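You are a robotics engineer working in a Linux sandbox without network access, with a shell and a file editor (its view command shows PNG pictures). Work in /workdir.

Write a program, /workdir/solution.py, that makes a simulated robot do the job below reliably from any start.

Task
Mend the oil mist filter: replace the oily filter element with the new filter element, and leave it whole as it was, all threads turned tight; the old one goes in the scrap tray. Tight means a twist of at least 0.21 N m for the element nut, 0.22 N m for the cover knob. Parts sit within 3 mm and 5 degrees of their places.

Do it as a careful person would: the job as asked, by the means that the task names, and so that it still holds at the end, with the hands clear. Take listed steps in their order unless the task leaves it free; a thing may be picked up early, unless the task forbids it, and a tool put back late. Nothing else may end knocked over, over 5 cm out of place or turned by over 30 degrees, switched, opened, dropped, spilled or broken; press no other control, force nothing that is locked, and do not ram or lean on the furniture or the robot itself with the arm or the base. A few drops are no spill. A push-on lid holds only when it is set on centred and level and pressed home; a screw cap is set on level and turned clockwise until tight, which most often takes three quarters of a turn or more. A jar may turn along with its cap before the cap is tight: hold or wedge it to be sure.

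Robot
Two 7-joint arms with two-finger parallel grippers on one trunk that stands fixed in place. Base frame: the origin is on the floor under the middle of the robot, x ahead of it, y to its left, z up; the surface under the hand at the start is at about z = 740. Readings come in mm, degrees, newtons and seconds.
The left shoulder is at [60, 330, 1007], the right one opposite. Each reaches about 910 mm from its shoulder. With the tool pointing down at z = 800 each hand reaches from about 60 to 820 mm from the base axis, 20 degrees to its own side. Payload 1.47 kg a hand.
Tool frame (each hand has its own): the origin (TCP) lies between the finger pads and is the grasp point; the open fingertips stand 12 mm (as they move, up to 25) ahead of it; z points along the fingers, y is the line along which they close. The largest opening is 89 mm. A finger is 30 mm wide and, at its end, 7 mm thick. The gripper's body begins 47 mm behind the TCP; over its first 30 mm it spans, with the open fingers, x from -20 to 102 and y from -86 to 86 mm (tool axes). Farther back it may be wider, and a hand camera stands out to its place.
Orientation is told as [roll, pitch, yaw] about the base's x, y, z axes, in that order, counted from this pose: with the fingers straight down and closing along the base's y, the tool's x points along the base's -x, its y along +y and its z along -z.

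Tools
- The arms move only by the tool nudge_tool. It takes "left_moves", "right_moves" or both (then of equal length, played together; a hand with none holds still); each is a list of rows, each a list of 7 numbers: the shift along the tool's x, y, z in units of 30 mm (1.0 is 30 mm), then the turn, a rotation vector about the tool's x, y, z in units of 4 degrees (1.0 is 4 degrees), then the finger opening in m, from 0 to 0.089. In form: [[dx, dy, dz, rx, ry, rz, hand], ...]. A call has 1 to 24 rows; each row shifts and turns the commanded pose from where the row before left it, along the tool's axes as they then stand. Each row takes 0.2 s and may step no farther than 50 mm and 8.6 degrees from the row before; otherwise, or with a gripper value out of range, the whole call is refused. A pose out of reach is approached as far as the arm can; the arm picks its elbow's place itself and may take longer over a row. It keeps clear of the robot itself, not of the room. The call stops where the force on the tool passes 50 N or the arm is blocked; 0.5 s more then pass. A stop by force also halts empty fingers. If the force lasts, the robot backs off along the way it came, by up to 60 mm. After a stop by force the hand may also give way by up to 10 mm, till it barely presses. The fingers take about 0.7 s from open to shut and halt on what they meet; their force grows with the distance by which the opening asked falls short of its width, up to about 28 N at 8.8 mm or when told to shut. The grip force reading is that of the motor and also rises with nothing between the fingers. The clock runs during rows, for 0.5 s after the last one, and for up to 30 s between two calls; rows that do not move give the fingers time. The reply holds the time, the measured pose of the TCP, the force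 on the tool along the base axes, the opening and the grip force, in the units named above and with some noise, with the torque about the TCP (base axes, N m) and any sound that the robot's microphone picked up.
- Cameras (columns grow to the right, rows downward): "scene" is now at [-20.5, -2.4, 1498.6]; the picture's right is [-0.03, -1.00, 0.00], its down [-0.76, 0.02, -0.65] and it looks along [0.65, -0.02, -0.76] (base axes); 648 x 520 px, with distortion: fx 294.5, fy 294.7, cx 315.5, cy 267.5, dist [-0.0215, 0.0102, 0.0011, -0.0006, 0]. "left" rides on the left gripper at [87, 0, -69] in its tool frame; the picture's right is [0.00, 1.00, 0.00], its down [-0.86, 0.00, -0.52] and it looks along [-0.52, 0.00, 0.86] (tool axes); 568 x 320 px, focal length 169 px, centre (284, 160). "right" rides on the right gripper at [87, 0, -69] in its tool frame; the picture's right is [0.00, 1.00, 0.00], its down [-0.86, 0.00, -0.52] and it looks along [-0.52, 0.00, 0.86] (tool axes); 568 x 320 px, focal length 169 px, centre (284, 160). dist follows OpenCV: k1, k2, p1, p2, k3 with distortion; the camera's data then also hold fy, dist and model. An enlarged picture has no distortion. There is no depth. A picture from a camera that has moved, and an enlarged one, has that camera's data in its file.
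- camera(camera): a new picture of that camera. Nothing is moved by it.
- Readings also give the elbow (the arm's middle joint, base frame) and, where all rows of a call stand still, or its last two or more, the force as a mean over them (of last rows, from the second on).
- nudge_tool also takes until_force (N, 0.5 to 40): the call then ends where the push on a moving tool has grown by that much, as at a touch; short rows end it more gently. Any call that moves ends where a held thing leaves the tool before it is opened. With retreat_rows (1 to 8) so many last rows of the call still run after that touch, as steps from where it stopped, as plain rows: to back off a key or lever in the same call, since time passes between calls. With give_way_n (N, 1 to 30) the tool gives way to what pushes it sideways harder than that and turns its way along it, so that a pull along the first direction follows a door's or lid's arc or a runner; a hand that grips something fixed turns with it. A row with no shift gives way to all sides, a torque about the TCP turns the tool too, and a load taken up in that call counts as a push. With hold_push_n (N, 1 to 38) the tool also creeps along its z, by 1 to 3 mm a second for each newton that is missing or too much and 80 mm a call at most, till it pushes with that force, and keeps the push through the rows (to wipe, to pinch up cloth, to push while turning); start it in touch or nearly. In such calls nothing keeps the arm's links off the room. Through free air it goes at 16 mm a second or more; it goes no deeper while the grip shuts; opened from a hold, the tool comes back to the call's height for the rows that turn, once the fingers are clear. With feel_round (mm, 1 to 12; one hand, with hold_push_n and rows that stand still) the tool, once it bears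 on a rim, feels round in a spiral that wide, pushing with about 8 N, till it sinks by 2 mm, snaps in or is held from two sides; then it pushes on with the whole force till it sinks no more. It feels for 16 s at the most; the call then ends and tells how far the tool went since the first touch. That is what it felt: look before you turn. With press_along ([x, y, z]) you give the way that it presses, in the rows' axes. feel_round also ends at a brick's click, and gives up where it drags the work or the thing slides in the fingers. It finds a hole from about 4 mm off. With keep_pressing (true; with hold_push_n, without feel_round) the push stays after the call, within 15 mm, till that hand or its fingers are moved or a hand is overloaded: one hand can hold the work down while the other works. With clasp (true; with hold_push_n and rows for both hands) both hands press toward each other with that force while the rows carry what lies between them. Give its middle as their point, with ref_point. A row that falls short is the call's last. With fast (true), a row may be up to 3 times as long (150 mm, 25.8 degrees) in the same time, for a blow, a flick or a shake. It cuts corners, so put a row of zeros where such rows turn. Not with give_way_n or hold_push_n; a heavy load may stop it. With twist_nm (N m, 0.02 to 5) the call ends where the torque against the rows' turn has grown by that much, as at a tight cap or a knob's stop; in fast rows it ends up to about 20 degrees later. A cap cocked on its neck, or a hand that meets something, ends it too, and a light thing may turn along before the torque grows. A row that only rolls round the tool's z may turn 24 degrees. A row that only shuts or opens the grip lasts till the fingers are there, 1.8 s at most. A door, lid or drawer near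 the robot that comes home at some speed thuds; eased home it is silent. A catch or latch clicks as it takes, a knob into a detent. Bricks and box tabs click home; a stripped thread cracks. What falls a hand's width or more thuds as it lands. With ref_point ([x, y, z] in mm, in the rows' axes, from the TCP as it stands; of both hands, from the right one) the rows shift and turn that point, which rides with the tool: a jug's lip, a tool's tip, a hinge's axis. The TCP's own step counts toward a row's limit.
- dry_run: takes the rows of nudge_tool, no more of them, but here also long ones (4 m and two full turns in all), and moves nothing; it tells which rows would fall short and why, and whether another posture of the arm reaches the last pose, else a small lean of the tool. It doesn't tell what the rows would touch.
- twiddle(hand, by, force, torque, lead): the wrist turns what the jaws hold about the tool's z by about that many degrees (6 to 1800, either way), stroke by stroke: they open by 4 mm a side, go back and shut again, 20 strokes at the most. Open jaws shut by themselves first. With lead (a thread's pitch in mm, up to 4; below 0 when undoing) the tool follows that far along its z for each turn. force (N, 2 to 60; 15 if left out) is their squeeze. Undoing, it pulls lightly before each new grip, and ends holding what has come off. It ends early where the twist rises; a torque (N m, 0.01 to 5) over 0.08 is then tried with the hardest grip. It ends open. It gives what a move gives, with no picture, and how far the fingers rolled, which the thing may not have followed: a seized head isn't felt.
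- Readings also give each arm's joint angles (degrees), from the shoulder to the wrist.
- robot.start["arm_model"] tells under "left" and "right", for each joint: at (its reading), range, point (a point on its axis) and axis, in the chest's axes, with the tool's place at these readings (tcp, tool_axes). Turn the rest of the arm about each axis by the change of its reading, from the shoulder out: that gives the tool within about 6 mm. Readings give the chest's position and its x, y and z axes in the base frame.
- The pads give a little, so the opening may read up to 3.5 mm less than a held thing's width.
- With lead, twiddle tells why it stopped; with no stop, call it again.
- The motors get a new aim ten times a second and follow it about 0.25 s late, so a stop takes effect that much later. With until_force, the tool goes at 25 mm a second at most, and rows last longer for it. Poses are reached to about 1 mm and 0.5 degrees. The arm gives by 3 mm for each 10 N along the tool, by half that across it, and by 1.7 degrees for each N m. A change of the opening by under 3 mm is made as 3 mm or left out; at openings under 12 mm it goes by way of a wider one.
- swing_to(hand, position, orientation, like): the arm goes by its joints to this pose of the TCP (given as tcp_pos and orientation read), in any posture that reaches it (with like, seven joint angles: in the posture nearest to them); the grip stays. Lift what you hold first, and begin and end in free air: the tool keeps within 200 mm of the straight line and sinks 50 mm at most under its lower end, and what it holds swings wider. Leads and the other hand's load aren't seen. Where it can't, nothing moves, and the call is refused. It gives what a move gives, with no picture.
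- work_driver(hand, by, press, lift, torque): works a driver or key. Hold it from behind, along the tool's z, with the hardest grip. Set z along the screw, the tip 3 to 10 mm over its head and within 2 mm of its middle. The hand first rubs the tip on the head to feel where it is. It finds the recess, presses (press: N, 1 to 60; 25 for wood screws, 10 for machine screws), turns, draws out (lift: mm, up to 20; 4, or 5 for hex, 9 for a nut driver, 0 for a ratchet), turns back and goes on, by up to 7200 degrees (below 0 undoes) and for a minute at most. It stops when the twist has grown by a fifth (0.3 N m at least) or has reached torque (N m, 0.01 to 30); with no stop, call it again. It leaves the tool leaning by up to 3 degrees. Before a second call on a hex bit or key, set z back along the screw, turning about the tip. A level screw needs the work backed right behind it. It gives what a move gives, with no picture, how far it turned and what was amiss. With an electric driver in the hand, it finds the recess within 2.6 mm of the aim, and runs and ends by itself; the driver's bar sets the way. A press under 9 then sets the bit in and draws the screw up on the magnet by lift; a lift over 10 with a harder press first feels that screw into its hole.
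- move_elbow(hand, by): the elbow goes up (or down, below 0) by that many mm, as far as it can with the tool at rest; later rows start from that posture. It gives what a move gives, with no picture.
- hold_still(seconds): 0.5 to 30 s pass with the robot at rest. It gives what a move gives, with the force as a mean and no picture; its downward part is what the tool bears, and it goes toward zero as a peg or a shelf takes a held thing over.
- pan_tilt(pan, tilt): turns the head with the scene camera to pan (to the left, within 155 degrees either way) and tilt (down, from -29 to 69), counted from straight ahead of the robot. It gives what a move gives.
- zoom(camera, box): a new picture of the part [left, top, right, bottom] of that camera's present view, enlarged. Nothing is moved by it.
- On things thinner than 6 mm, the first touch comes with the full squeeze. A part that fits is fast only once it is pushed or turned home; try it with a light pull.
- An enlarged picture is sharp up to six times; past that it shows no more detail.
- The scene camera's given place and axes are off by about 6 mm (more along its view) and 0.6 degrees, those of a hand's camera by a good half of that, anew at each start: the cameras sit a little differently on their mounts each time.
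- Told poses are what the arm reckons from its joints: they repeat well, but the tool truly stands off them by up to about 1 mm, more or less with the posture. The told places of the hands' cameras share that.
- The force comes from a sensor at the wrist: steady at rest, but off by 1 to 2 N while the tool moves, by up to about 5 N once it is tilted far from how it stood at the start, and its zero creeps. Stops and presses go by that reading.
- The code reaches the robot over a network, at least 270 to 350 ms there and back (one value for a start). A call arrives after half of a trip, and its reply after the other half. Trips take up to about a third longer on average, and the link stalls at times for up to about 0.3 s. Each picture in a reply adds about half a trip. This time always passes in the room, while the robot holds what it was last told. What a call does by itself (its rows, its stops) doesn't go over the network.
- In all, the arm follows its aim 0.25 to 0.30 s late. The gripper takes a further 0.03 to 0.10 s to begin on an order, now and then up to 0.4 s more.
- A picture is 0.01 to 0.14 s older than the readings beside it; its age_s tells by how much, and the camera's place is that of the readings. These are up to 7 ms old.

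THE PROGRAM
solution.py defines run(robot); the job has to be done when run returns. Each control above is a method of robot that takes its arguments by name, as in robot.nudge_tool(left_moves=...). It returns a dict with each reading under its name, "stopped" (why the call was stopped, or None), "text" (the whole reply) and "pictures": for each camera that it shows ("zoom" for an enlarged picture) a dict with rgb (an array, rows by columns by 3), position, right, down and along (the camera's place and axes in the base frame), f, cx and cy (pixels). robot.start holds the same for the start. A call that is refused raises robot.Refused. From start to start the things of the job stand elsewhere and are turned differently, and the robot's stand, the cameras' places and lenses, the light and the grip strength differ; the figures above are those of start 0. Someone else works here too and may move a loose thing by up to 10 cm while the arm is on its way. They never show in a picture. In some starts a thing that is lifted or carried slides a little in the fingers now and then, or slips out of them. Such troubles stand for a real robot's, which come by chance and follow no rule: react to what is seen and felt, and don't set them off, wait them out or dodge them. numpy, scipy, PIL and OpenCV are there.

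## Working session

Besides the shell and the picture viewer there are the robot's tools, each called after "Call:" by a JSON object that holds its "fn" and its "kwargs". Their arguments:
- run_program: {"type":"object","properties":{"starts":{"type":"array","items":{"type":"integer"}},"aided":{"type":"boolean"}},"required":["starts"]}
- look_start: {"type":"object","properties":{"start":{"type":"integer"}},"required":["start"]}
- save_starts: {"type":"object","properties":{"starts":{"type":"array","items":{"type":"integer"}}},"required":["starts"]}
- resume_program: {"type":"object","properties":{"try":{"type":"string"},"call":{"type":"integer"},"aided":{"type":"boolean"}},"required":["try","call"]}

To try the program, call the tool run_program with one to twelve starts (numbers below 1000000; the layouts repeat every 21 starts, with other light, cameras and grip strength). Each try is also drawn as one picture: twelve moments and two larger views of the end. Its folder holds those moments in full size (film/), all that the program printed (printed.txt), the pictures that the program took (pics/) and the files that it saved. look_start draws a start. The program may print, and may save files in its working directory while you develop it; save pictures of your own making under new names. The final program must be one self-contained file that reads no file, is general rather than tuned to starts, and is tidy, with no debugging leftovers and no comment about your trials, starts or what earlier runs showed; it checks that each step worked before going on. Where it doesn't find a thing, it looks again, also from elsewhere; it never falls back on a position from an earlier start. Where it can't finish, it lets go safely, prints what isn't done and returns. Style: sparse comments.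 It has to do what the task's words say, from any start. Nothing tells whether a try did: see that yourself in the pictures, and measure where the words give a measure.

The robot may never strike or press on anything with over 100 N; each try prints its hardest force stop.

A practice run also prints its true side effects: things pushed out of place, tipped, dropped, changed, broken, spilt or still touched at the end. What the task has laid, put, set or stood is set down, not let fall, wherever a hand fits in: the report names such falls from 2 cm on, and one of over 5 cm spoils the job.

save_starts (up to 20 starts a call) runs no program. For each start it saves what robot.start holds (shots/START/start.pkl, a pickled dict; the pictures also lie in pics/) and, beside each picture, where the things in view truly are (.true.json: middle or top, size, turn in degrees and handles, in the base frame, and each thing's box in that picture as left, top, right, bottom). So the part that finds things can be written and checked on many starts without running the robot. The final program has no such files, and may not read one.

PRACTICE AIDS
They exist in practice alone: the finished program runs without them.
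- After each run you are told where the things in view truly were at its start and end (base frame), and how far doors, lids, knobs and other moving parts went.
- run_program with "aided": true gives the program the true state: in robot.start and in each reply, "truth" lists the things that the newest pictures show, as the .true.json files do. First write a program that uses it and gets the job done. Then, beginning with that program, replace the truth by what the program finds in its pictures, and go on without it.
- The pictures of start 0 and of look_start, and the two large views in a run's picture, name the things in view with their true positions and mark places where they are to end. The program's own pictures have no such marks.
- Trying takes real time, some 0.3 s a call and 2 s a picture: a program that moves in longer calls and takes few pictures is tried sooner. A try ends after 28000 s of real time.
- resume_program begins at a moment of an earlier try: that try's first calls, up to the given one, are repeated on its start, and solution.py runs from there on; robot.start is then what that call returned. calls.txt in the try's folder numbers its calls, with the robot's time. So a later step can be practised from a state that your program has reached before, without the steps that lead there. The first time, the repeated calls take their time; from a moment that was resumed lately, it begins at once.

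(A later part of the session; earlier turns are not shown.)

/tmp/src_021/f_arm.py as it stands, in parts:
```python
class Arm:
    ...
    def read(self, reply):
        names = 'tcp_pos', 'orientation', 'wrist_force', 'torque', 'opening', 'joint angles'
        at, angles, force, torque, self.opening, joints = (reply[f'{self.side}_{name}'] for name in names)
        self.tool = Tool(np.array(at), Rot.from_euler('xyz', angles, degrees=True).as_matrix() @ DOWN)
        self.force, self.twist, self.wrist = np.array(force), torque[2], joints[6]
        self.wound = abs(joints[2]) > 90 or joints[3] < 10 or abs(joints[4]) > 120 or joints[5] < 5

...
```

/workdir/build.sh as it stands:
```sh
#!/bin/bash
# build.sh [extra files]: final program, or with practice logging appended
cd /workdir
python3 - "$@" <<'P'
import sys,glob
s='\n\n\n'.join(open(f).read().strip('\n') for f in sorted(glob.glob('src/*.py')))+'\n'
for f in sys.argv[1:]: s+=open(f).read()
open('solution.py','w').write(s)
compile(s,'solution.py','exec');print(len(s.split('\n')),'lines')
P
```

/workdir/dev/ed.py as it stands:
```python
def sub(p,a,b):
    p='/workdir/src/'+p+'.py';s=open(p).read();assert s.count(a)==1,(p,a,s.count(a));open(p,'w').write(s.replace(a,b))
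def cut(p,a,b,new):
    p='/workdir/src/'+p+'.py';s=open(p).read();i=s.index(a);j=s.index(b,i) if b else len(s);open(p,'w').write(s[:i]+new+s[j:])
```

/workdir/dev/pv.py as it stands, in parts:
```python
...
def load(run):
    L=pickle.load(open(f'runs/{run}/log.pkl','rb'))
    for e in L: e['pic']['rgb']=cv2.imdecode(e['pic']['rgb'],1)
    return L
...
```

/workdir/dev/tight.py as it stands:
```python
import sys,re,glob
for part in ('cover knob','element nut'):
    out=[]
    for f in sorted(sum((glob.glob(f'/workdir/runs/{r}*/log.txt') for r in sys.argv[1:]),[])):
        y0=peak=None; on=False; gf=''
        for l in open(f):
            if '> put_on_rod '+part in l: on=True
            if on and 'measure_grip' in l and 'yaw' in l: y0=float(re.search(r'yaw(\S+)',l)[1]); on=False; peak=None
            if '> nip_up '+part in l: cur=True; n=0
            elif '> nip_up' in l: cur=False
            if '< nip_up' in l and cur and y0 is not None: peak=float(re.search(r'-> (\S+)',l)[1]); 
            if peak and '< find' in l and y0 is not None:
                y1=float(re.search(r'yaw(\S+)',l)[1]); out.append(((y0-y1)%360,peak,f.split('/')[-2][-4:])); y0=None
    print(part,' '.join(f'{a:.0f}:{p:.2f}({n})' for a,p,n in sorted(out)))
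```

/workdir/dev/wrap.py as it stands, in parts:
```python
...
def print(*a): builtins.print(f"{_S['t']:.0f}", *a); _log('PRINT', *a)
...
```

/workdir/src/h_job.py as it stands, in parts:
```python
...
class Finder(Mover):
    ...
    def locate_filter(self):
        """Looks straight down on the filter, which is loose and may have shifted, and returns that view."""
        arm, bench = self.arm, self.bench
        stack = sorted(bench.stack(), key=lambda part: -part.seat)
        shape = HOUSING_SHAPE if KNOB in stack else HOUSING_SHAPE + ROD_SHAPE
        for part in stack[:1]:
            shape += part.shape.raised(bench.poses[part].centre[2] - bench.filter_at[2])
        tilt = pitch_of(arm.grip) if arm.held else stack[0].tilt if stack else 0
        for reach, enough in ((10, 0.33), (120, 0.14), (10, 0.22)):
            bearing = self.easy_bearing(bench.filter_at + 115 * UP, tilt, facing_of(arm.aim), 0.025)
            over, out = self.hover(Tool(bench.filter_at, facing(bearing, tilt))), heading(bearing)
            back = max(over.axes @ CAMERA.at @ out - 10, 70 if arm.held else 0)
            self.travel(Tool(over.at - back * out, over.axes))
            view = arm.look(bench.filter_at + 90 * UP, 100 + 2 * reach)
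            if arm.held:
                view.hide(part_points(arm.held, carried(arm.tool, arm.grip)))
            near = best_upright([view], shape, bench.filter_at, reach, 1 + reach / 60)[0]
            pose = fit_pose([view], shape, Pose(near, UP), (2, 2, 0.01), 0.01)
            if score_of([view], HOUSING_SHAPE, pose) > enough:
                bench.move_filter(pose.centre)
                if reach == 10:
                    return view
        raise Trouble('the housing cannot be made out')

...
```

Call:
{"fn": "run_program", "kwargs": {"starts": [2112,2104,2110,2109], "aided": true}}

```text
start 2112: the program ran to its end; ended at 148 s after 87 calls; force stops 0; side effects: none; picture: runs/023_start2112/film.png
truly, at the start (base frame, mm): new filter element middle [776.0, -28.0, 780.0], turned 13.0 degrees; pressure disc middle [640.0, 130.0, 866.0], turned -90.0 degrees; filter cover middle [640.0, 130.0, 850.0], turned -90.0 degrees; element nut middle [640.0, 130.0, 878.0], turned -90.0 degrees; cover knob middle [640.0, 130.0, 908.0], turned -90.0 degrees; oily filter element middle [640.0, 130.0, 832.0], turned -90.0 degrees; scrap top [585.0, -140.0, 754.0], turned -90.0 degrees; mist filter housing middle [640.0, 130.0, 828.0], turned -90.0 degrees; scrap tray middle [585.0, -140.0, 767.0], turned -90.0 degrees
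truly, at the end (base frame, mm): new filter element middle [776.0, -28.0, 780.0], turned 13.0 degrees; pressure disc middle [640.0, 131.0, 866.0], turned -93.0 degrees; filter cover middle [640.0, 131.0, 850.0], turned -93.0 degrees; element nut middle [640.0, 131.0, 878.0], turned -93.0 degrees; cover knob middle [640.0, 131.0, 908.0], turned -142.0 degrees; oily filter element middle [640.0, 131.0, 832.0], turned -93.0 degrees; scrap top [585.0, -140.0, 754.0], turned -90.0 degrees; mist filter housing middle [640.0, 131.0, 828.0], turned -93.0 degrees; mist filter kit board middle [670.0, 130.0, 749.0], turned -90.0 degrees; mist filter leaflet middle [940.0, 130.0, 873.0], turned -90.0 degrees; scrap tray middle [585.0, -140.0, 767.0], turned -90.0 degrees
slow 0.50 yaw -134.0 stroke yaw -137.0 stroke yaw -139.0 slow 0.71 yaw -142.0

start 2104: the program ran to its end; ended at 149 s after 91 calls; force stops 0; side effects: none; picture: runs/023_start2104/film.png
truly, at the start (base frame, mm): new filter element middle [808.0, -9.0, 780.0], turned 155.0 degrees; pressure disc middle [690.0, 130.0, 866.0], turned -90.0 degrees; filter cover middle [690.0, 130.0, 850.0], turned -90.0 degrees; element nut middle [690.0, 130.0, 878.0], turned -90.0 degrees; cover knob middle [690.0, 130.0, 908.0], turned -90.0 degrees; oily filter element middle [690.0, 130.0, 832.0], turned -90.0 degrees; scrap top [635.0, -140.0, 754.0], turned -90.0 degrees
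truly, at the end (base frame, mm): new filter element middle [808.0, -9.0, 780.0], turned 155.0 degrees; pressure disc middle [690.0, 130.0, 866.0], turned -92.0 degrees; filter cover middle [690.0, 130.0, 850.0], turned -92.0 degrees; element nut middle [690.0, 130.0, 878.0], turned -92.0 degrees; cover knob middle [690.0, 130.0, 908.0], turned -143.0 degrees; oily filter element middle [690.0, 130.0, 832.0], turned -92.0 degrees; scrap top [635.0, -140.0, 754.0], turned -90.0 degrees; mist filter housing middle [690.0, 130.0, 828.0], turned -92.0 degrees; mist filter kit board middle [720.0, 130.0, 749.0], turned -90.0 degrees; mist filter leaflet middle [990.0, 130.0, 873.0], turned -90.0 degrees; scrap tray middle [635.0, -140.0, 767.0], turned -90.0 degrees
slow 0.58 yaw -135.0 stroke yaw -137.0 stroke yaw -140.0 slow 0.50 yaw -142.0

start 2110: the program ran to its end; ended at 117 s after 68 calls; force stops 0; side effects: mf cover is still touched; mf knob is still touched; picture: runs/023_start2110/film.png
truly, at the start (base frame, mm): new filter element middle [691.0, -56.0, 780.0], turned -114.0 degrees; pressure disc middle [690.0, 80.0, 866.0], turned -90.0 degrees; filter cover middle [690.0, 80.0, 850.0], turned -90.0 degrees; element nut middle [690.0, 80.0, 878.0], turned -90.0 degrees; cover knob middle [690.0, 80.0, 908.0], turned -90.0 degrees; oily filter element middle [690.0, 80.0, 832.0], turned -90.0 degrees; scrap top [635.0, -190.0, 754.0], turned -90.0 degrees
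truly, at the end (base frame, mm): new filter element middle [691.0, -56.0, 780.0], turned -114.0 degrees; pressure disc middle [716.0, 85.0, 872.0], turned -130.0 degrees; filter cover middle [714.0, 87.0, 856.0], turned -130.0 degrees; element nut middle [717.0, 84.0, 884.0], turned -130.0 degrees; cover knob middle [721.0, 81.0, 914.0], turned -179.0 degrees; oily filter element middle [712.0, 89.0, 838.0], turned -130.0 degrees; scrap top [635.0, -190.0, 754.0], turned -90.0 degrees; mist filter housing middle [712.0, 89.0, 835.0], turned -130.0 degrees; mist filter kit board middle [720.0, 80.0, 749.0], turned -90.0 degrees; mist filter leaflet middle [990.0, 80.0, 873.0], turned -90.0 degrees; scrap tray middle [635.0, -190.0, 767.0], turned -90.0 degrees
Traceback (most recent call last):
  File "solution.py", line 1653, in run
    try: _run(_Robot(robot))
         ~~~~^^^^^^^^^^^^^^^
  File "solution.py", line 1672, in _exp
    arm.play(arm.roll_rows(STROKE, rate) + arm.rest_rows(1)); out.append(f'stroke yaw {yaw()}')
    ~~~~~~~~^^^^^^^^^^^^^^^^^^^^^^^^^^^^^^^^^^^^^^^^^^^^^^^^
  File "solution.py", line 699, in play
    raise Slipped('it slipped out of the fingers')
<run_path>.Slipped: it slipped out of the fingers

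start 2109: the program ran to its end; ended at 147 s after 87 calls; force stops 0; side effects: none; picture: runs/023_start2109/film.png
truly, at the start (base frame, mm): new filter element middle [725.0, -49.0, 780.0], turned 8.0 degrees; pressure disc middle [590.0, 80.0, 866.0], turned -90.0 degrees; filter cover middle [590.0, 80.0, 850.0], turned -90.0 degrees; element nut middle [590.0, 80.0, 878.0], turned -90.0 degrees; cover knob middle [590.0, 80.0, 908.0], turned -90.0 degrees; oily filter element middle [590.0, 80.0, 832.0], turned -90.0 degrees; scrap top [544.0, -102.0, 754.0], turned -176.0 degrees; scrap tray middle [544.0, -102.0, 767.0], turned -176.0 degrees; mist filter housing middle [590.0, 80.0, 828.0], turned -90.0 degrees
truly, at the end (base frame, mm): new filter element middle [725.0, -49.0, 780.0], turned 8.0 degrees; pressure disc middle [589.0, 80.0, 866.0], turned -94.0 degrees; filter cover middle [589.0, 80.0, 850.0], turned -94.0 degrees; element nut middle [589.0, 80.0, 878.0], turned -94.0 degrees; cover knob middle [589.0, 80.0, 908.0], turned -143.0 degrees; oily filter element middle [589.0, 80.0, 832.0], turned -94.0 degrees; scrap top [544.0, -102.0, 754.0], turned -176.0 degrees; mist filter housing middle [589.0, 80.0, 828.0], turned -94.0 degrees; mist filter kit board middle [620.0, 80.0, 749.0], turned -90.0 degrees; scrap tray middle [544.0, -102.0, 767.0], turned -176.0 degrees; mist filter leaflet middle [893.0, 85.0, 873.0], turned -90.0 degrees
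slow 0.51 yaw -133.0 stroke yaw -137.0 stroke yaw -140.0 slow 0.57 yaw -143.0
```

```bash
cd /workdir; cat > dev/lf.py <<'P'
import sys,re,glob
for f in sorted(sum((glob.glob(f'/workdir/runs/{r}*/log.txt') for r in sys.argv[1:]),[])):
    on=False; out=[]
    for l in open(f):
        if '> locate_filter' in l: on=True; sc=[]; t=l.split()[0]
        elif on and '< locate_filter' in l:
            on=False
            if min(sc)<0.36: out.append(t+':'+'/'.join(f'{100*s:.0f}' for s in sc))
        elif on and ' score ' in l: sc.append(float(l.split()[2]))
    print(f.split('/')[-2],*out)
P
python3 dev/lf.py 022 020; cat dev/pv.py | head -30
```

```text
020_start0
020_start10
020_start12
020_start14
020_start2
020_start4
020_start6
020_start8
022_start2101 38.1:31/29/32 734.6:34 884.0:35
022_start2102
022_start2103
022_start2104 38.5:31/25/33 158.3:34 729.9:27/24/31
022_start2105
022_start2106
022_start2108
022_start2109
022_start2110
022_start2111
022_start2112
022_start2113 39.0:35 721.3:34
# pv.py out run:t0:t1[:tag] ... : montage of logged pictures
import sys,pickle
exec(open('dev/rv.py').read())
def load(run):
    L=pickle.load(open(f'runs/{run}/log.pkl','rb'))
    for e in L: e['pic']['rgb']=cv2.imdecode(e['pic']['rgb'],1)
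    return L
def montage(ims,out,w=426,cols=3):
    ims=[cv2.resize(i,(w,w*320//568),interpolation=cv2.INTER_AREA) for i in ims]
    while len(ims)%cols: ims.append(ims[0]*0)
    cv2.imwrite(out,np.vstack([np.hstack(ims[k:k+cols]) for k in range(0,len(ims),cols)]))
if __name__=='__main__':
    ims=[]
    for a in sys.argv[2:]:
        run,t0,t1,*tag=a.split(':')
        for k,e in enumerate(load(run)):
            if float(t0)<=e['t']<=float(t1) and (not tag or tag[0] in e['tag']):
                im=np.ascontiguousarray(e['pic']['rgb'][...,::-1]); im=cv2.resize(im,(568,320),interpolation=cv2.INTER_AREA)
                cv2.putText(im,f"{run[4:]} #{k} t{e['t']:.0f}",(3,18),0,0.7,(0,255,255),2); ims.append(im)
    montage(ims,sys.argv[1])
```

```bash
cd /workdir && python3 dev/pv.py pics/a.png 022_start2104:38:50:locate 022_start2101:38:42:locate 022_start2104:729:736:locate 022_start2110:36:44:locate
```

```text
(no output)
```

View /workdir/pics/a.png

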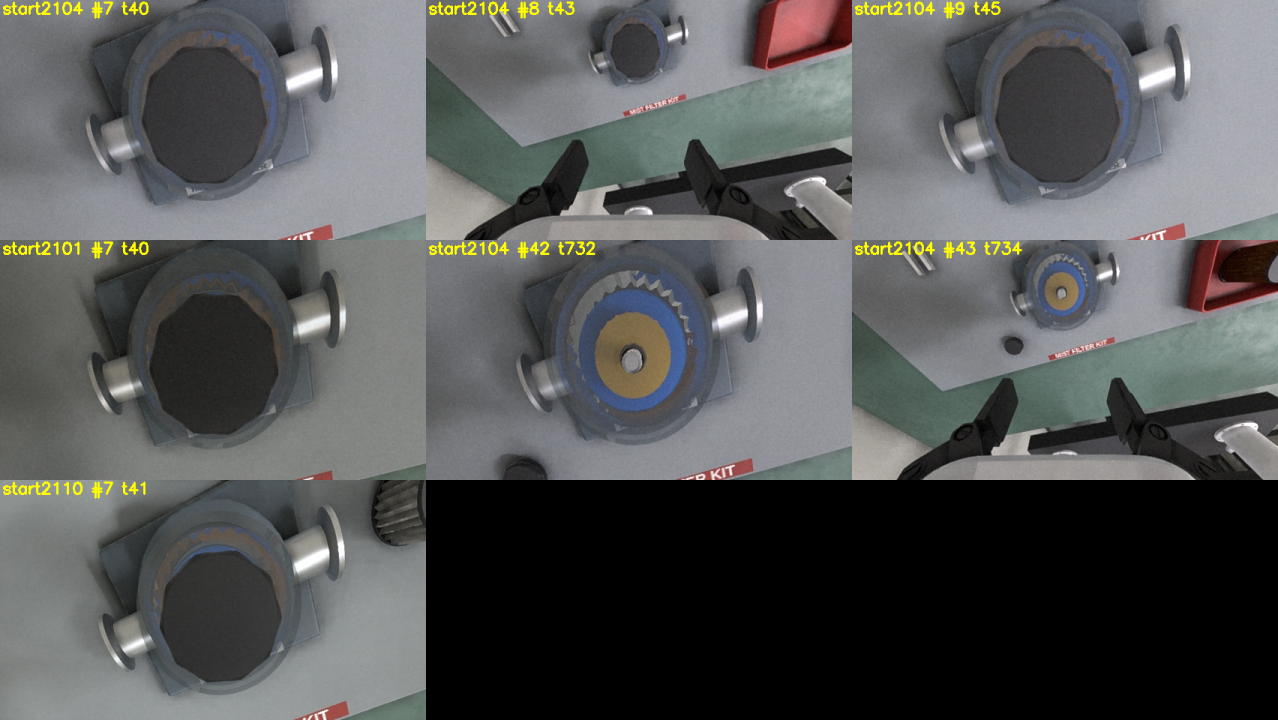

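Call:
{"fn": "save_starts", "kwargs": {"starts": [3000,3001,3002,3004,3005,3006,3007,3008,3009,3010,3011,3012,3013,3014,3015,3016,3017,3018,3019,3020]}}

```text
shots/3000: start.pkl, pics/000_scene.true.json, pics/000_right.true.json, pics/000_left.true.json
shots/3001: start.pkl, pics/000_scene.true.json, pics/000_right.true.json, pics/000_left.true.json
shots/3002: start.pkl, pics/000_scene.true.json, pics/000_right.true.json, pics/000_left.true.json
shots/3004: start.pkl, pics/000_scene.true.json, pics/000_right.true.json, pics/000_left.true.json
shots/3005: start.pkl, pics/000_scene.true.json, pics/000_right.true.json, pics/000_left.true.json
shots/3006: start.pkl, pics/000_scene.true.json, pics/000_right.true.json, pics/000_left.true.json
shots/3007: start.pkl, pics/000_scene.true.json, pics/000_right.true.json, pics/000_left.true.json
shots/3008: start.pkl, pics/000_scene.true.json, pics/000_right.true.json, pics/000_left.true.json
shots/3009: start.pkl, pics/000_scene.true.json, pics/000_right.true.json, pics/000_left.true.json
shots/3010: start.pkl, pics/000_scene.true.json, pics/000_right.true.json, pics/000_left.true.json
shots/3011: start.pkl, pics/000_scene.true.json, pics/000_right.true.json, pics/000_left.true.json
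shots/3012: start.pkl, pics/000_scene.true.json, pics/000_right.true.json, pics/000_left.true.json
shots/3013: start.pkl, pics/000_scene.true.json, pics/000_right.true.json, pics/000_left.true.json
shots/3014: start.pkl, pics/000_scene.true.json, pics/000_right.true.json, pics/000_left.true.json
shots/3015: start.pkl, pics/000_scene.true.json, pics/000_right.true.json, pics/000_left.true.json
shots/3016: start.pkl, pics/000_scene.true.json, pics/000_right.true.json, pics/000_left.true.json
shots/3017: start.pkl, pics/000_scene.true.json, pics/000_right.true.json, pics/000_left.true.json
shots/3018: start.pkl, pics/000_scene.true.json, pics/000_right.true.json, pics/000_left.true.json
shots/3019: start.pkl, pics/000_scene.true.json, pics/000_right.true.json, pics/000_left.true.json
shots/3020: start.pkl, pics/000_scene.true.json, pics/000_right.true.json, pics/000_left.true.json
```

Call:
{"fn": "save_starts", "kwargs": {"starts": [3021,3022,3023,3024,3025,3026,3027,3028,3029,3030,3031,3032,3033,3034,3035,3036,3037,3038,3039,3040]}}

```text
shots/3021: start.pkl, pics/000_scene.true.json, pics/000_right.true.json, pics/000_left.true.json
shots/3022: start.pkl, pics/000_scene.true.json, pics/000_right.true.json, pics/000_left.true.json
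shots/3023: start.pkl, pics/000_scene.true.json, pics/000_right.true.json, pics/000_left.true.json
shots/3024: start.pkl, pics/000_scene.true.json, pics/000_right.true.json, pics/000_left.true.json
shots/3025: start.pkl, pics/000_scene.true.json, pics/000_right.true.json, pics/000_left.true.json
shots/3026: start.pkl, pics/000_scene.true.json, pics/000_right.true.json, pics/000_left.true.json
shots/3027: start.pkl, pics/000_scene.true.json, pics/000_right.true.json, pics/000_left.true.json
shots/3028: start.pkl, pics/000_scene.true.json, pics/000_right.true.json, pics/000_left.true.json
shots/3029: start.pkl, pics/000_scene.true.json, pics/000_right.true.json, pics/000_left.true.json
shots/3030: start.pkl, pics/000_scene.true.json, pics/000_right.true.json, pics/000_left.true.json
shots/3031: start.pkl, pics/000_scene.true.json, pics/000_right.true.json, pics/000_left.true.json
shots/3032: start.pkl, pics/000_scene.true.json, pics/000_right.true.json, pics/000_left.true.json
shots/3033: start.pkl, pics/000_scene.true.json, pics/000_right.true.json, pics/000_left.true.json
shots/3034: start.pkl, pics/000_scene.true.json, pics/000_right.true.json, pics/000_left.true.json
shots/3035: start.pkl, pics/000_scene.true.json, pics/000_right.true.json, pics/000_left.true.json
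shots/3036: start.pkl, pics/000_scene.true.json, pics/000_right.true.json, pics/000_left.true.json
shots/3037: start.pkl, pics/000_scene.true.json, pics/000_right.true.json, pics/000_left.true.json
shots/3038: start.pkl, pics/000_scene.true.json, pics/000_right.true.json, pics/000_left.true.json
shots/3039: start.pkl, pics/000_scene.true.json, pics/000_right.true.json, pics/000_left.true.json
shots/3040: start.pkl, pics/000_scene.true.json, pics/000_right.true.json, pics/000_left.true.json
```

Call:
{"fn": "save_starts", "kwargs": {"starts": [3041,3042,3043,3044,3045,3046,3047,3048,3049,3050,3051,3052,3053,3054,3055,3056,3057,3058,3059,3060]}}

```text
shots/3041: start.pkl, pics/000_scene.true.json, pics/000_right.true.json, pics/000_left.true.json
shots/3042: start.pkl, pics/000_scene.true.json, pics/000_right.true.json, pics/000_left.true.json
shots/3043: start.pkl, pics/000_scene.true.json, pics/000_right.true.json, pics/000_left.true.json
shots/3044: start.pkl, pics/000_scene.true.json, pics/000_right.true.json, pics/000_left.true.json
shots/3045: start.pkl, pics/000_scene.true.json, pics/000_right.true.json, pics/000_left.true.json
shots/3046: start.pkl, pics/000_scene.true.json, pics/000_right.true.json, pics/000_left.true.json
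shots/3047: start.pkl, pics/000_scene.true.json, pics/000_right.true.json, pics/000_left.true.json
shots/3048: start.pkl, pics/000_scene.true.json, pics/000_right.true.json, pics/000_left.true.json
shots/3049: start.pkl, pics/000_scene.true.json, pics/000_right.true.json, pics/000_left.true.json
shots/3050: start.pkl, pics/000_scene.true.json, pics/000_right.true.json, pics/000_left.true.json
shots/3051: start.pkl, pics/000_scene.true.json, pics/000_right.true.json, pics/000_left.true.json
shots/3052: start.pkl, pics/000_scene.true.json, pics/000_right.true.json, pics/000_left.true.json
shots/3053: start.pkl, pics/000_scene.true.json, pics/000_right.true.json, pics/000_left.true.json
shots/3054: start.pkl, pics/000_scene.true.json, pics/000_right.true.json, pics/000_left.true.json
shots/3055: start.pkl, pics/000_scene.true.json, pics/000_right.true.json, pics/000_left.true.json
shots/3056: start.pkl, pics/000_scene.true.json, pics/000_right.true.json, pics/000_left.true.json
shots/3057: start.pkl, pics/000_scene.true.json, pics/000_right.true.json, pics/000_left.true.json
shots/3058: start.pkl, pics/000_scene.true.json, pics/000_right.true.json, pics/000_left.true.json
shots/3059: start.pkl, pics/000_scene.true.json, pics/000_right.true.json, pics/000_left.true.json
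shots/3060: start.pkl, pics/000_scene.true.json, pics/000_right.true.json, pics/000_left.true.json
```

Call:
{"fn": "save_starts", "kwargs": {"starts": [3061,3062,3063,3064,3065,3066,3067,3068,3069,3070,3071,3072,3073,3074,3075,3076,3077,3078,3079,3080]}}

```text
shots/3061: start.pkl, pics/000_scene.true.json, pics/000_right.true.json, pics/000_left.true.json
shots/3062: start.pkl, pics/000_scene.true.json, pics/000_right.true.json, pics/000_left.true.json
shots/3063: start.pkl, pics/000_scene.true.json, pics/000_right.true.json, pics/000_left.true.json
shots/3064: start.pkl, pics/000_scene.true.json, pics/000_right.true.json, pics/000_left.true.json
shots/3065: start.pkl, pics/000_scene.true.json, pics/000_right.true.json, pics/000_left.true.json
shots/3066: start.pkl, pics/000_scene.true.json, pics/000_right.true.json, pics/000_left.true.json
shots/3067: start.pkl, pics/000_scene.true.json, pics/000_right.true.json, pics/000_left.true.json
shots/3068: start.pkl, pics/000_scene.true.json, pics/000_right.true.json, pics/000_left.true.json
shots/3069: start.pkl, pics/000_scene.true.json, pics/000_right.true.json, pics/000_left.true.json
shots/3070: start.pkl, pics/000_scene.true.json, pics/000_right.true.json, pics/000_left.true.json
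shots/3071: start.pkl, pics/000_scene.true.json, pics/000_right.true.json, pics/000_left.true.json
shots/3072: start.pkl, pics/000_scene.true.json, pics/000_right.true.json, pics/000_left.true.json
shots/3073: start.pkl, pics/000_scene.true.json, pics/000_right.true.json, pics/000_left.true.json
shots/3074: start.pkl, pics/000_scene.true.json, pics/000_right.true.json, pics/000_left.true.json
shots/3075: start.pkl, pics/000_scene.true.json, pics/000_right.true.json, pics/000_left.true.json
shots/3076: start.pkl, pics/000_scene.true.json, pics/000_right.true.json, pics/000_left.true.json
shots/3077: start.pkl, pics/000_scene.true.json, pics/000_right.true.json, pics/000_left.true.json
shots/3078: start.pkl, pics/000_scene.true.json, pics/000_right.true.json, pics/000_left.true.json
shots/3079: start.pkl, pics/000_scene.true.json, pics/000_right.true.json, pics/000_left.true.json
shots/3080: start.pkl, pics/000_scene.true.json, pics/000_right.true.json, pics/000_left.true.json
```

Call:
{"fn": "save_starts", "kwargs": {"starts": [3081,3082,3083,3084,3085,3086,3087,3088,3089,3090,3091,3092,3093,3094,3095,3096,3097,3098,3099,3100]}}

```text
shots/3081: start.pkl, pics/000_scene.true.json, pics/000_right.true.json, pics/000_left.true.json
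shots/3082: start.pkl, pics/000_scene.true.json, pics/000_right.true.json, pics/000_left.true.json
shots/3083: start.pkl, pics/000_scene.true.json, pics/000_right.true.json, pics/000_left.true.json
shots/3084: start.pkl, pics/000_scene.true.json, pics/000_right.true.json, pics/000_left.true.json
shots/3085: start.pkl, pics/000_scene.true.json, pics/000_right.true.json, pics/000_left.true.json
shots/3086: start.pkl, pics/000_scene.true.json, pics/000_right.true.json, pics/000_left.true.json
shots/3087: start.pkl, pics/000_scene.true.json, pics/000_right.true.json, pics/000_left.true.json
shots/3088: start.pkl, pics/000_scene.true.json, pics/000_right.true.json, pics/000_left.true.json
shots/3089: start.pkl, pics/000_scene.true.json, pics/000_right.true.json, pics/000_left.true.json
shots/3090: start.pkl, pics/000_scene.true.json, pics/000_right.true.json, pics/000_left.true.json
shots/3091: start.pkl, pics/000_scene.true.json, pics/000_right.true.json, pics/000_left.true.json
shots/3092: start.pkl, pics/000_scene.true.json, pics/000_right.true.json, pics/000_left.true.json
shots/3093: start.pkl, pics/000_scene.true.json, pics/000_right.true.json, pics/000_left.true.json
shots/3094: start.pkl, pics/000_scene.true.json, pics/000_right.true.json, pics/000_left.true.json
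shots/3095: start.pkl, pics/000_scene.true.json, pics/000_right.true.json, pics/000_left.true.json
shots/3096: start.pkl, pics/000_scene.true.json, pics/000_right.true.json, pics/000_left.true.json
shots/3097: start.pkl, pics/000_scene.true.json, pics/000_right.true.json, pics/000_left.true.json
shots/3098: start.pkl, pics/000_scene.true.json, pics/000_right.true.json, pics/000_left.true.json
shots/3099: start.pkl, pics/000_scene.true.json, pics/000_right.true.json, pics/000_left.true.json
shots/3100: start.pkl, pics/000_scene.true.json, pics/000_right.true.json, pics/000_left.true.json
```

```bash
cd /workdir && cat > dev/light.py <<'P'
import pickle,glob,numpy as np,cv2,sys
R=[]
for f in sorted(glob.glob('/workdir/shots/*/start.pkl')):
    s=int(f.split('/')[-2]); rgb=np.float32(pickle.load(open(f,'rb'))['pictures']['left']['rgb'])
    sm=cv2.GaussianBlur(rgb,(0,0),1.5); g=rgb.mean(2)
    green=(sm[...,1]>0.56*(sm[...,0]+sm[...,2]))&(sm[...,1]>40)
    green=cv2.erode(green.astype(np.uint8),np.ones((9,9)))>0
    c=np.median(rgb[green],0); noise=1.48*np.median(np.abs((rgb-sm)[green]))
    e1=np.hypot(cv2.Sobel(g,-1,1,0),cv2.Sobel(g,-1,0,1)); g2=cv2.GaussianBlur(g,(0,0),1.5); e2=np.hypot(cv2.Sobel(g2,-1,1,0),cv2.Sobel(g2,-1,0,1))
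    R.append((s,c[1],np.log(c[0]/c[1]),np.log(c[2]/c[1]),100*noise/(c[1]+25),np.percentile(e1,99.5)/np.percentile(e2,99.5)))
R=np.array(R)
for k,n in enumerate(['bright','r/g','b/g','noise','sharp'],1):
    o=R[np.argsort(R[:,k])]; f=lambda a:' '.join(f'{r[0]:.0f}:{r[k]:.2f}' for r in a)
    print(n,'low',f(o[:5]),'| med %.2f |'%np.median(R[:,k]),'high',f(o[-5:]))
print(len(R))
P
python3 dev/light.py
```

```text
bright low 3091:80.00 3090:83.00 3097:83.00 3022:87.00 3053:90.00 | med 107.00 | high 3017:128.00 6:128.00 3:130.00 3039:131.00 3009:140.00
r/g low 3063:-0.32 3091:-0.30 3017:-0.30 3052:-0.30 3005:-0.28 | med -0.21 | high 3076:-0.15 7:-0.15 3036:-0.14 0:-0.13 3020:-0.11
b/g low 0:-0.23 18:-0.21 3042:-0.21 11:-0.21 10:-0.21 | med -0.14 | high 3063:-0.07 3038:-0.07 8:-0.07 3043:-0.07 3091:-0.05
noise low 3009:0.50 3082:0.54 8:0.54 0:0.55 3020:0.56 | med 0.89 | high 3100:1.60 3081:1.64 3031:1.66 18:1.71 3071:1.77
sharp low 0:1.56 3072:1.59 15:1.59 3064:1.62 3021:1.66 | med 2.00 | high 6:2.38 3032:2.39 3010:2.40 3067:2.47 17:2.51
120
```

```bash
cd /workdir && python3 - <<'P'
exec(open('/workdir/dev/ed.py').read())
sub('h_job', "((10, 0.33), (120, 0.14), (10, 0.22))", "((10, 0.33), (120, 0.12), (10, 0.18))")
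P
./build.sh dev/wrap.py
```

```text
1656 lines
```

Call:
{"fn": "run_program", "kwargs": {"starts": [3091,3090,3097,3009,3063,3020,3071,3031,3081,3100,3072,3064], "aided": true}}

```text
start 3091: the program ran to its end; ended at 906 s after 423 calls; force stops 0; side effects: none; picture: runs/029_start3091/film.png
truly, at the start (base frame, mm): new filter element middle [808.0, -9.0, 780.0], turned 155.0 degrees; pressure disc middle [690.0, 130.0, 866.0], turned -90.0 degrees; filter cover middle [690.0, 130.0, 850.0], turned -90.0 degrees; element nut middle [690.0, 130.0, 878.0], turned -90.0 degrees; cover knob middle [690.0, 130.0, 908.0], turned -90.0 degrees; oily filter element middle [690.0, 130.0, 832.0], turned -90.0 degrees; scrap top [635.0, -140.0, 754.0], turned -90.0 degrees
truly, at the end (base frame, mm): new filter element middle [689.0, 130.0, 832.0], turned 141.0 degrees; pressure disc middle [689.0, 130.0, 866.0], turned -90.0 degrees; filter cover middle [689.0, 130.0, 850.0], turned -91.0 degrees; element nut middle [689.0, 130.0, 878.0], turned 10.0 degrees; cover knob middle [689.0, 130.0, 908.0], turned 100.0 degrees; oily filter element middle [634.0, -140.0, 784.0], turned -141.0 degrees; scrap top [635.0, -140.0, 754.0], turned -90.0 degrees
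900 The filter is mended. Tightened: element nut 0.26 N m, cover knob 0.32 N m.

start 3090: the program ran to its end; ended at 933 s after 441 calls; force stops 0; side effects: none; picture: runs/029_start3090/film.png
truly, at the start (base frame, mm): new filter element middle [731.0, -13.0, 780.0], turned 150.0 degrees; pressure disc middle [590.0, 180.0, 866.0], turned -90.0 degrees; filter cover middle [590.0, 180.0, 850.0], turned -90.0 degrees; element nut middle [590.0, 180.0, 878.0], turned -90.0 degrees; cover knob middle [590.0, 180.0, 908.0], turned -90.0 degrees; oily filter element middle [590.0, 180.0, 832.0], turned -90.0 degrees; scrap top [535.0, -90.0, 754.0], turned -90.0 degrees; scrap tray middle [535.0, -90.0, 767.0], turned -90.0 degrees
truly, at the end (base frame, mm): new filter element middle [590.0, 180.0, 832.0], turned 161.0 degrees; pressure disc middle [590.0, 181.0, 866.0], turned -88.0 degrees; filter cover middle [589.0, 180.0, 850.0], turned -90.0 degrees; element nut middle [590.0, 180.0, 878.0], turned -1.0 degrees; cover knob middle [590.0, 180.0, 908.0], turned 107.0 degrees; oily filter element middle [537.0, -90.0, 784.0], turned -131.0 degrees; scrap top [535.0, -90.0, 754.0], turned -90.0 degrees
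928 The filter is mended. Tightened: element nut 0.27 N m, cover knob 0.40 N m.

start 3097: the program ran to its end; ended at 993 s after 448 calls; force stops 0; side effects: none; picture: runs/029_start3097/film.png
truly, at the start (base frame, mm): new filter element middle [691.0, -56.0, 780.0], turned -114.0 degrees; pressure disc middle [690.0, 80.0, 866.0], turned -90.0 degrees; filter cover middle [690.0, 80.0, 850.0], turned -90.0 degrees; element nut middle [690.0, 80.0, 878.0], turned -90.0 degrees; cover knob middle [690.0, 80.0, 908.0], turned -90.0 degrees; oily filter element middle [690.0, 80.0, 832.0], turned -90.0 degrees; scrap top [635.0, -190.0, 754.0], turned -90.0 degrees
truly, at the end (base frame, mm): new filter element middle [690.0, 81.0, 832.0], turned -121.0 degrees; pressure disc middle [690.0, 81.0, 866.0], turned -90.0 degrees; filter cover middle [690.0, 80.0, 850.0], turned -90.0 degrees; element nut middle [690.0, 81.0, 878.0], turned 127.0 degrees; cover knob middle [690.0, 81.0, 908.0], turned 103.0 degrees; oily filter element middle [635.0, -188.0, 784.0], turned -141.0 degrees; scrap top [635.0, -189.0, 754.0], turned -90.0 degrees
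986 The filter is mended. Tightened: element nut 0.25 N m, cover knob 0.33 N m.

start 3009: the program ran to its end; ended at 1037 s after 500 calls; force stops 0; side effects: none; picture: runs/029_start3009/film.png
truly, at the start (base frame, mm): new filter element middle [679.0, 34.0, 780.0], turned -26.0 degrees; pressure disc middle [590.0, 180.0, 866.0], turned -90.0 degrees; filter cover middle [590.0, 180.0, 850.0], turned -90.0 degrees; element nut middle [590.0, 180.0, 878.0], turned -90.0 degrees; cover knob middle [590.0, 180.0, 908.0], turned -90.0 degrees; oily filter element middle [590.0, 180.0, 832.0], turned -90.0 degrees; scrap top [535.0, -90.0, 754.0], turned -90.0 degrees; scrap tray middle [535.0, -90.0, 767.0], turned -90.0 degrees
truly, at the end (base frame, mm): new filter element middle [590.0, 180.0, 832.0], turned -17.0 degrees; pressure disc middle [589.0, 181.0, 866.0], turned -91.0 degrees; filter cover middle [590.0, 180.0, 850.0], turned -90.0 degrees; element nut middle [590.0, 180.0, 878.0], turned -92.0 degrees; cover knob middle [590.0, 180.0, 908.0], turned 106.0 degrees; oily filter element middle [534.0, -88.0, 784.0], turned -114.0 degrees; scrap top [535.0, -90.0, 754.0], turned -90.0 degrees
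372 oily element: it slipped out of the fingers
1033 The filter is mended. Tightened: element nut 0.26 N m, cover knob 0.34 N m.

start 3063: the program ran to its end; ended at 922 s after 425 calls; force stops 0; side effects: none; picture: runs/029_start3063/film.png
truly, at the start (base frame, mm): new filter element middle [808.0, 174.0, 780.0], turned -155.0 degrees; pressure disc middle [690.0, 230.0, 866.0], turned -90.0 degrees; filter cover middle [690.0, 230.0, 850.0], turned -90.0 degrees; element nut middle [690.0, 230.0, 878.0], turned -90.0 degrees; cover knob middle [690.0, 230.0, 908.0], turned -90.0 degrees; oily filter element middle [690.0, 230.0, 832.0], turned -90.0 degrees; scrap top [635.0, -40.0, 754.0], turned -90.0 degrees; scrap tray middle [635.0, -40.0, 767.0], turned -90.0 degrees
truly, at the end (base frame, mm): new filter element middle [690.0, 231.0, 832.0], turned -177.0 degrees; pressure disc middle [689.0, 230.0, 866.0], turned -89.0 degrees; filter cover middle [689.0, 230.0, 850.0], turned -91.0 degrees; element nut middle [690.0, 230.0, 878.0], turned 0.0 degrees; cover knob middle [690.0, 230.0, 908.0], turned 103.0 degrees; oily filter element middle [635.0, -40.0, 784.0], turned -113.0 degrees; scrap top [635.0, -40.0, 754.0], turned -90.0 degrees
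916 The filter is mended. Tightened: element nut 0.28 N m, cover knob 0.31 N m.

start 3020: the program ran to its end; ended at 954 s after 440 calls; force stops 0; side effects: none; picture: runs/029_start3020/film.png
truly, at the start (base frame, mm): new filter element middle [817.0, -60.0, 780.0], turned -133.0 degrees; pressure disc middle [690.0, 130.0, 866.0], turned -90.0 degrees; filter cover middle [690.0, 130.0, 850.0], turned -90.0 degrees; element nut middle [690.0, 130.0, 878.0], turned -90.0 degrees; cover knob middle [690.0, 130.0, 908.0], turned -90.0 degrees; oily filter element middle [690.0, 130.0, 832.0], turned -90.0 degrees; scrap top [635.0, -46.0, 754.0], turned -118.0 degrees
truly, at the end (base frame, mm): new filter element middle [689.0, 130.0, 832.0], turned -136.0 degrees; pressure disc middle [689.0, 130.0, 866.0], turned -90.0 degrees; filter cover middle [689.0, 129.0, 850.0], turned -90.0 degrees; element nut middle [690.0, 130.0, 878.0], turned 113.0 degrees; cover knob middle [690.0, 130.0, 908.0], turned 106.0 degrees; oily filter element middle [635.0, -47.0, 784.0], turned -103.0 degrees; scrap top [635.0, -46.0, 754.0], turned -118.0 degrees
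948 The filter is mended. Tightened: element nut 0.29 N m, cover knob 0.37 N m.

start 3071: the program ran to its end; ended at 981 s after 459 calls; force stops 0; side effects: none; picture: runs/029_start3071/film.png
truly, at the start (base frame, mm): new filter element middle [691.0, 147.0, 780.0], turned -95.0 degrees; pressure disc middle [590.0, 180.0, 866.0], turned -90.0 degrees; filter cover middle [590.0, 180.0, 850.0], turned -90.0 degrees; element nut middle [590.0, 180.0, 878.0], turned -90.0 degrees; cover knob middle [590.0, 180.0, 908.0], turned -90.0 degrees; oily filter element middle [590.0, 180.0, 832.0], turned -90.0 degrees; scrap top [535.0, -90.0, 754.0], turned -90.0 degrees; scrap tray middle [535.0, -90.0, 767.0], turned -90.0 degrees; mist filter housing middle [590.0, 180.0, 828.0], turned -90.0 degrees
truly, at the end (base frame, mm): new filter element middle [589.0, 181.0, 832.0], turned -96.0 degrees; pressure disc middle [589.0, 180.0, 866.0], turned -90.0 degrees; filter cover middle [589.0, 180.0, 850.0], turned -90.0 degrees; element nut middle [590.0, 180.0, 878.0], turned 44.0 degrees; cover knob middle [590.0, 180.0, 908.0], turned 104.0 degrees; oily filter element middle [534.0, -89.0, 784.0], turned 170.0 degrees; scrap top [535.0, -90.0, 754.0], turned -90.0 degrees
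976 The filter is mended. Tightened: element nut 0.28 N m, cover knob 0.42 N m.

start 3031: the program ran to its end; ended at 951 s after 449 calls; force stops 0; side effects: none; picture: runs/029_start3031/film.png
truly, at the start (base frame, mm): new filter element middle [729.0, -124.0, 780.0], turned 20.0 degrees; pressure disc middle [590.0, 80.0, 866.0], turned -90.0 degrees; filter cover middle [590.0, 80.0, 850.0], turned -90.0 degrees; element nut middle [590.0, 80.0, 878.0], turned -90.0 degrees; cover knob middle [590.0, 80.0, 908.0], turned -90.0 degrees; oily filter element middle [590.0, 80.0, 832.0], turned -90.0 degrees; scrap top [539.0, -106.0, 754.0], turned -73.0 degrees; scrap tray middle [539.0, -106.0, 767.0], turned -73.0 degrees; mist filter housing middle [590.0, 80.0, 828.0], turned -90.0 degrees
truly, at the end (base frame, mm): new filter element middle [590.0, 81.0, 832.0], turned -1.0 degrees; pressure disc middle [589.0, 81.0, 866.0], turned -89.0 degrees; filter cover middle [590.0, 81.0, 850.0], turned -91.0 degrees; element nut middle [590.0, 81.0, 878.0], turned 9.0 degrees; cover knob middle [590.0, 81.0, 908.0], turned 108.0 degrees; oily filter element middle [539.0, -103.0, 784.0], turned 179.0 degrees; scrap top [539.0, -106.0, 754.0], turned -73.0 degrees
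945 The filter is mended. Tightened: element nut 0.27 N m, cover knob 0.38 N m.

start 3081: the program ran to its end; ended at 929 s after 428 calls; force stops 0; side effects: none; picture: runs/029_start3081/film.png
truly, at the start (base frame, mm): new filter element middle [728.0, -3.0, 780.0], turned 134.0 degrees; pressure disc middle [640.0, 130.0, 866.0], turned -90.0 degrees; filter cover middle [640.0, 130.0, 850.0], turned -90.0 degrees; element nut middle [640.0, 130.0, 878.0], turned -90.0 degrees; cover knob middle [640.0, 130.0, 908.0], turned -90.0 degrees; oily filter element middle [640.0, 130.0, 832.0], turned -90.0 degrees; scrap top [585.0, -140.0, 754.0], turned -90.0 degrees
truly, at the end (base frame, mm): new filter element middle [639.0, 130.0, 832.0], turned 140.0 degrees; pressure disc middle [639.0, 130.0, 866.0], turned -90.0 degrees; filter cover middle [639.0, 130.0, 850.0], turned -90.0 degrees; element nut middle [639.0, 130.0, 878.0], turned 129.0 degrees; cover knob middle [639.0, 130.0, 908.0], turned 107.0 degrees; oily filter element middle [586.0, -139.0, 784.0], turned -52.0 degrees; scrap top [585.0, -140.0, 754.0], turned -90.0 degrees
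924 The filter is mended. Tightened: element nut 0.29 N m, cover knob 0.32 N m.

start 3100: the program ran to its end; ended at 954 s after 454 calls; force stops 0; side effects: none; picture: runs/029_start3100/film.png
truly, at the start (base frame, mm): new filter element middle [845.0, 8.0, 780.0], turned 107.0 degrees; pressure disc middle [690.0, 180.0, 866.0], turned -90.0 degrees; filter cover middle [690.0, 180.0, 850.0], turned -90.0 degrees; element nut middle [690.0, 180.0, 878.0], turned -90.0 degrees; cover knob middle [690.0, 180.0, 908.0], turned -90.0 degrees; oily filter element middle [690.0, 180.0, 832.0], turned -90.0 degrees; scrap top [635.0, -90.0, 754.0], turned -90.0 degrees
truly, at the end (base frame, mm): new filter element middle [690.0, 180.0, 832.0], turned 86.0 degrees; pressure disc middle [690.0, 180.0, 866.0], turned -90.0 degrees; filter cover middle [689.0, 180.0, 850.0], turned -91.0 degrees; element nut middle [690.0, 180.0, 878.0], turned 162.0 degrees; cover knob middle [690.0, 180.0, 908.0], turned 106.0 degrees; oily filter element middle [637.0, -89.0, 784.0], turned -117.0 degrees; scrap top [635.0, -90.0, 754.0], turned -90.0 degrees
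536 element nut: it slipped out of the fingers
949 The filter is mended. Tightened: element nut 0.28 N m, cover knob 0.30 N m.

start 3072: the program ran to its end; ended at 865 s after 398 calls; force stops 0; side effects: none; picture: runs/029_start3072/film.png
truly, at the start (base frame, mm): new filter element middle [679.0, 34.0, 780.0], turned -26.0 degrees; pressure disc middle [590.0, 180.0, 866.0], turned -90.0 degrees; filter cover middle [590.0, 180.0, 850.0], turned -90.0 degrees; element nut middle [590.0, 180.0, 878.0], turned -90.0 degrees; cover knob middle [590.0, 180.0, 908.0], turned -90.0 degrees; oily filter element middle [590.0, 180.0, 832.0], turned -90.0 degrees; scrap top [535.0, -90.0, 754.0], turned -90.0 degrees; mist filter housing middle [590.0, 180.0, 828.0], turned -90.0 degrees; scrap tray middle [535.0, -90.0, 767.0], turned -90.0 degrees; mist filter kit board middle [620.0, 180.0, 749.0], turned -90.0 degrees
truly, at the end (base frame, mm): new filter element middle [589.0, 180.0, 832.0], turned -17.0 degrees; pressure disc middle [589.0, 180.0, 866.0], turned -91.0 degrees; filter cover middle [589.0, 179.0, 850.0], turned -90.0 degrees; element nut middle [589.0, 180.0, 878.0], turned -44.0 degrees; cover knob middle [589.0, 180.0, 908.0], turned 111.0 degrees; oily filter element middle [534.0, -89.0, 784.0], turned -131.0 degrees; scrap top [535.0, -90.0, 754.0], turned -90.0 degrees
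860 The filter is mended. Tightened: element nut 0.30 N m, cover knob 0.34 N m.

start 3064: the program ran to its end; ended at 962 s after 456 calls; force stops 0; side effects: none; picture: runs/029_start3064/film.png
truly, at the start (base frame, mm): new filter element middle [749.0, -76.0, 780.0], turned -84.0 degrees; pressure disc middle [640.0, 130.0, 866.0], turned -90.0 degrees; filter cover middle [640.0, 130.0, 850.0], turned -90.0 degrees; element nut middle [640.0, 130.0, 878.0], turned -90.0 degrees; cover knob middle [640.0, 130.0, 908.0], turned -90.0 degrees; oily filter element middle [640.0, 130.0, 832.0], turned -90.0 degrees; scrap top [585.0, -140.0, 754.0], turned -90.0 degrees; scrap tray middle [585.0, -140.0, 767.0], turned -90.0 degrees
truly, at the end (base frame, mm): new filter element middle [639.0, 130.0, 832.0], turned -99.0 degrees; pressure disc middle [638.0, 130.0, 866.0], turned -78.0 degrees; filter cover middle [638.0, 130.0, 850.0], turned -90.0 degrees; element nut middle [639.0, 130.0, 878.0], turned -159.0 degrees; cover knob middle [639.0, 130.0, 908.0], turned 102.0 degrees; oily filter element middle [584.0, -138.0, 784.0], turned -52.0 degrees; scrap top [585.0, -140.0, 754.0], turned -90.0 degrees
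479 pressure disc: it slipped out of the fingers
956 The filter is mended. Tightened: element nut 0.26 N m, cover knob 0.34 N m.
```

```bash
cd /workdir; python3 dev/margins.py 029 | cut -c1-170; python3 dev/lf.py 029 | cut -c1-200; python3 dev/tight.py 029
```

```text
_ins put_on_rod cover knob {2: 12}
_ins put_on_rod element nut {6: 1, 2: 11}
_ins put_on_rod filter cover {2: 11, 6: 1}
_ins put_on_rod new element {2: 11, 4: 1}
_ins put_on_rod pressure disc {2: 12}
n examine cover knob ['3097@160', '3097@816']
n examine element nut ['3100@546']
n examine filter cover ['3031@197', '3031@701', '3071@210', '3071@742']
n examine new element ['3097@452']
n examine oily element ['3009@382', '3009@450']
n examine pressure disc ['3064@489', '3090@464', '3090@473']
n let_go ['3009@372', '3064@479', '3100@536']
n search element nut ['3100@539']
n search oily element ['3009@374']
n search pressure disc ['3064@483', '3090@464']
n stand_up oily element ['3009@399']
score calibrate                      n  48 med 0.60 low 0.46(3097@38) 0.55(3031@34) 0.55(3097@38) 0.56(3100@36)
score confirm cover knob             n  60 med 0.57 low 0.31(3097@156) 0.38(3097@813) 0.46(3091@738) 0.48(3081@774)
score confirm element nut            n  60 med 0.61 low 0.54(3081@334) 0.57(3031@516) 0.57(3064@316) 0.57(3091@203)
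score confirm filter cover           n  48 med 0.36 low 0.26(3071@813) 0.28(3081@767) 0.28(3091@733) 0.29(3031@789)
score confirm new element            n  24 med 0.48 low 0.01(3097@449) 0.40(3071@511) 0.43(3091@458) 0.44(3071@457)
score confirm oily element           n  24 med 0.50 low 0.42(3071@394) 0.46(3081@377) 0.46(3091@359) 0.47(3064@360)
score confirm pressure disc          n  48 med 0.60 low 0.02(3090@461) 0.49(3081@523) 0.53(3097@557) 0.54(3071@357)
score examine cover knob             n   4 med 0.62 low 0.62(3097@167) 0.62(3097@823) 0.63(3097@160) 0.65(3097@816)
score examine element nut            n   2 med 0.64 low 0.63(3100@553) 0.64(3100@546)
score examine filter cover           n   8 med 0.40 low 0.35(3071@750) 0.36(3071@219) 0.37(3031@710) 0.38(3031@205)
score examine new element            n   2 med 0.31 low 0.18(3097@452) 0.44(3097@460)
score examine oily element           n   4 med 0.48 low 0.37(3009@382) 0.44(3009@390) 0.52(3009@457) 0.56(3009@450)
score examine pressure disc          n   5 med 0.56 low 0.02(3090@464) 0.44(3064@489) 0.56(3064@496) 0.60(3090@473)
score locate_filter                  n 268 med 0.57 low 0.22(3071@782) 0.23(3081@742) 0.26(3064@759) 0.26(3071@44)
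score put_down                       n  61 med 0.47 low 0.19(3071@193) 0.22(3081@190) 0.23(3031@180) 0.24(3100@183)
029_start3009
029_start3020
029_start3031
029_start3063
029_start3064 40.3:35 787.5:33/28/35
029_start3071 40.4:31/26/29 161.8:35 830.9:35 867.9:35 973.8:34
029_start3072
029_start3081 40.3:35
029_start3090
029_start3091 37.9:34
029_start3097
029_start3100
cover knob 28:0.34(3072) 28:0.37(3020) 29:0.32(3081) 30:0.31(3063) 30:0.40(3090) 31:0.34(3064) 31:0.38(3031) 32:0.34(3009) 32:0.42(3071) 33:0.30(3100) 33:0.33(3097) 34:0.32(3091)
element nut 22:0.28(3100) 22:0.30(3072) 23:0.26(3009) 23:0.27(3031) 24:0.27(3090) 24:0.29(3020) 24:0.29(3081) 25:0.25(3097) 25:0.26(3091) 25:0.28(3063) 25:0.28(3071) 175:0.26(3064)
```

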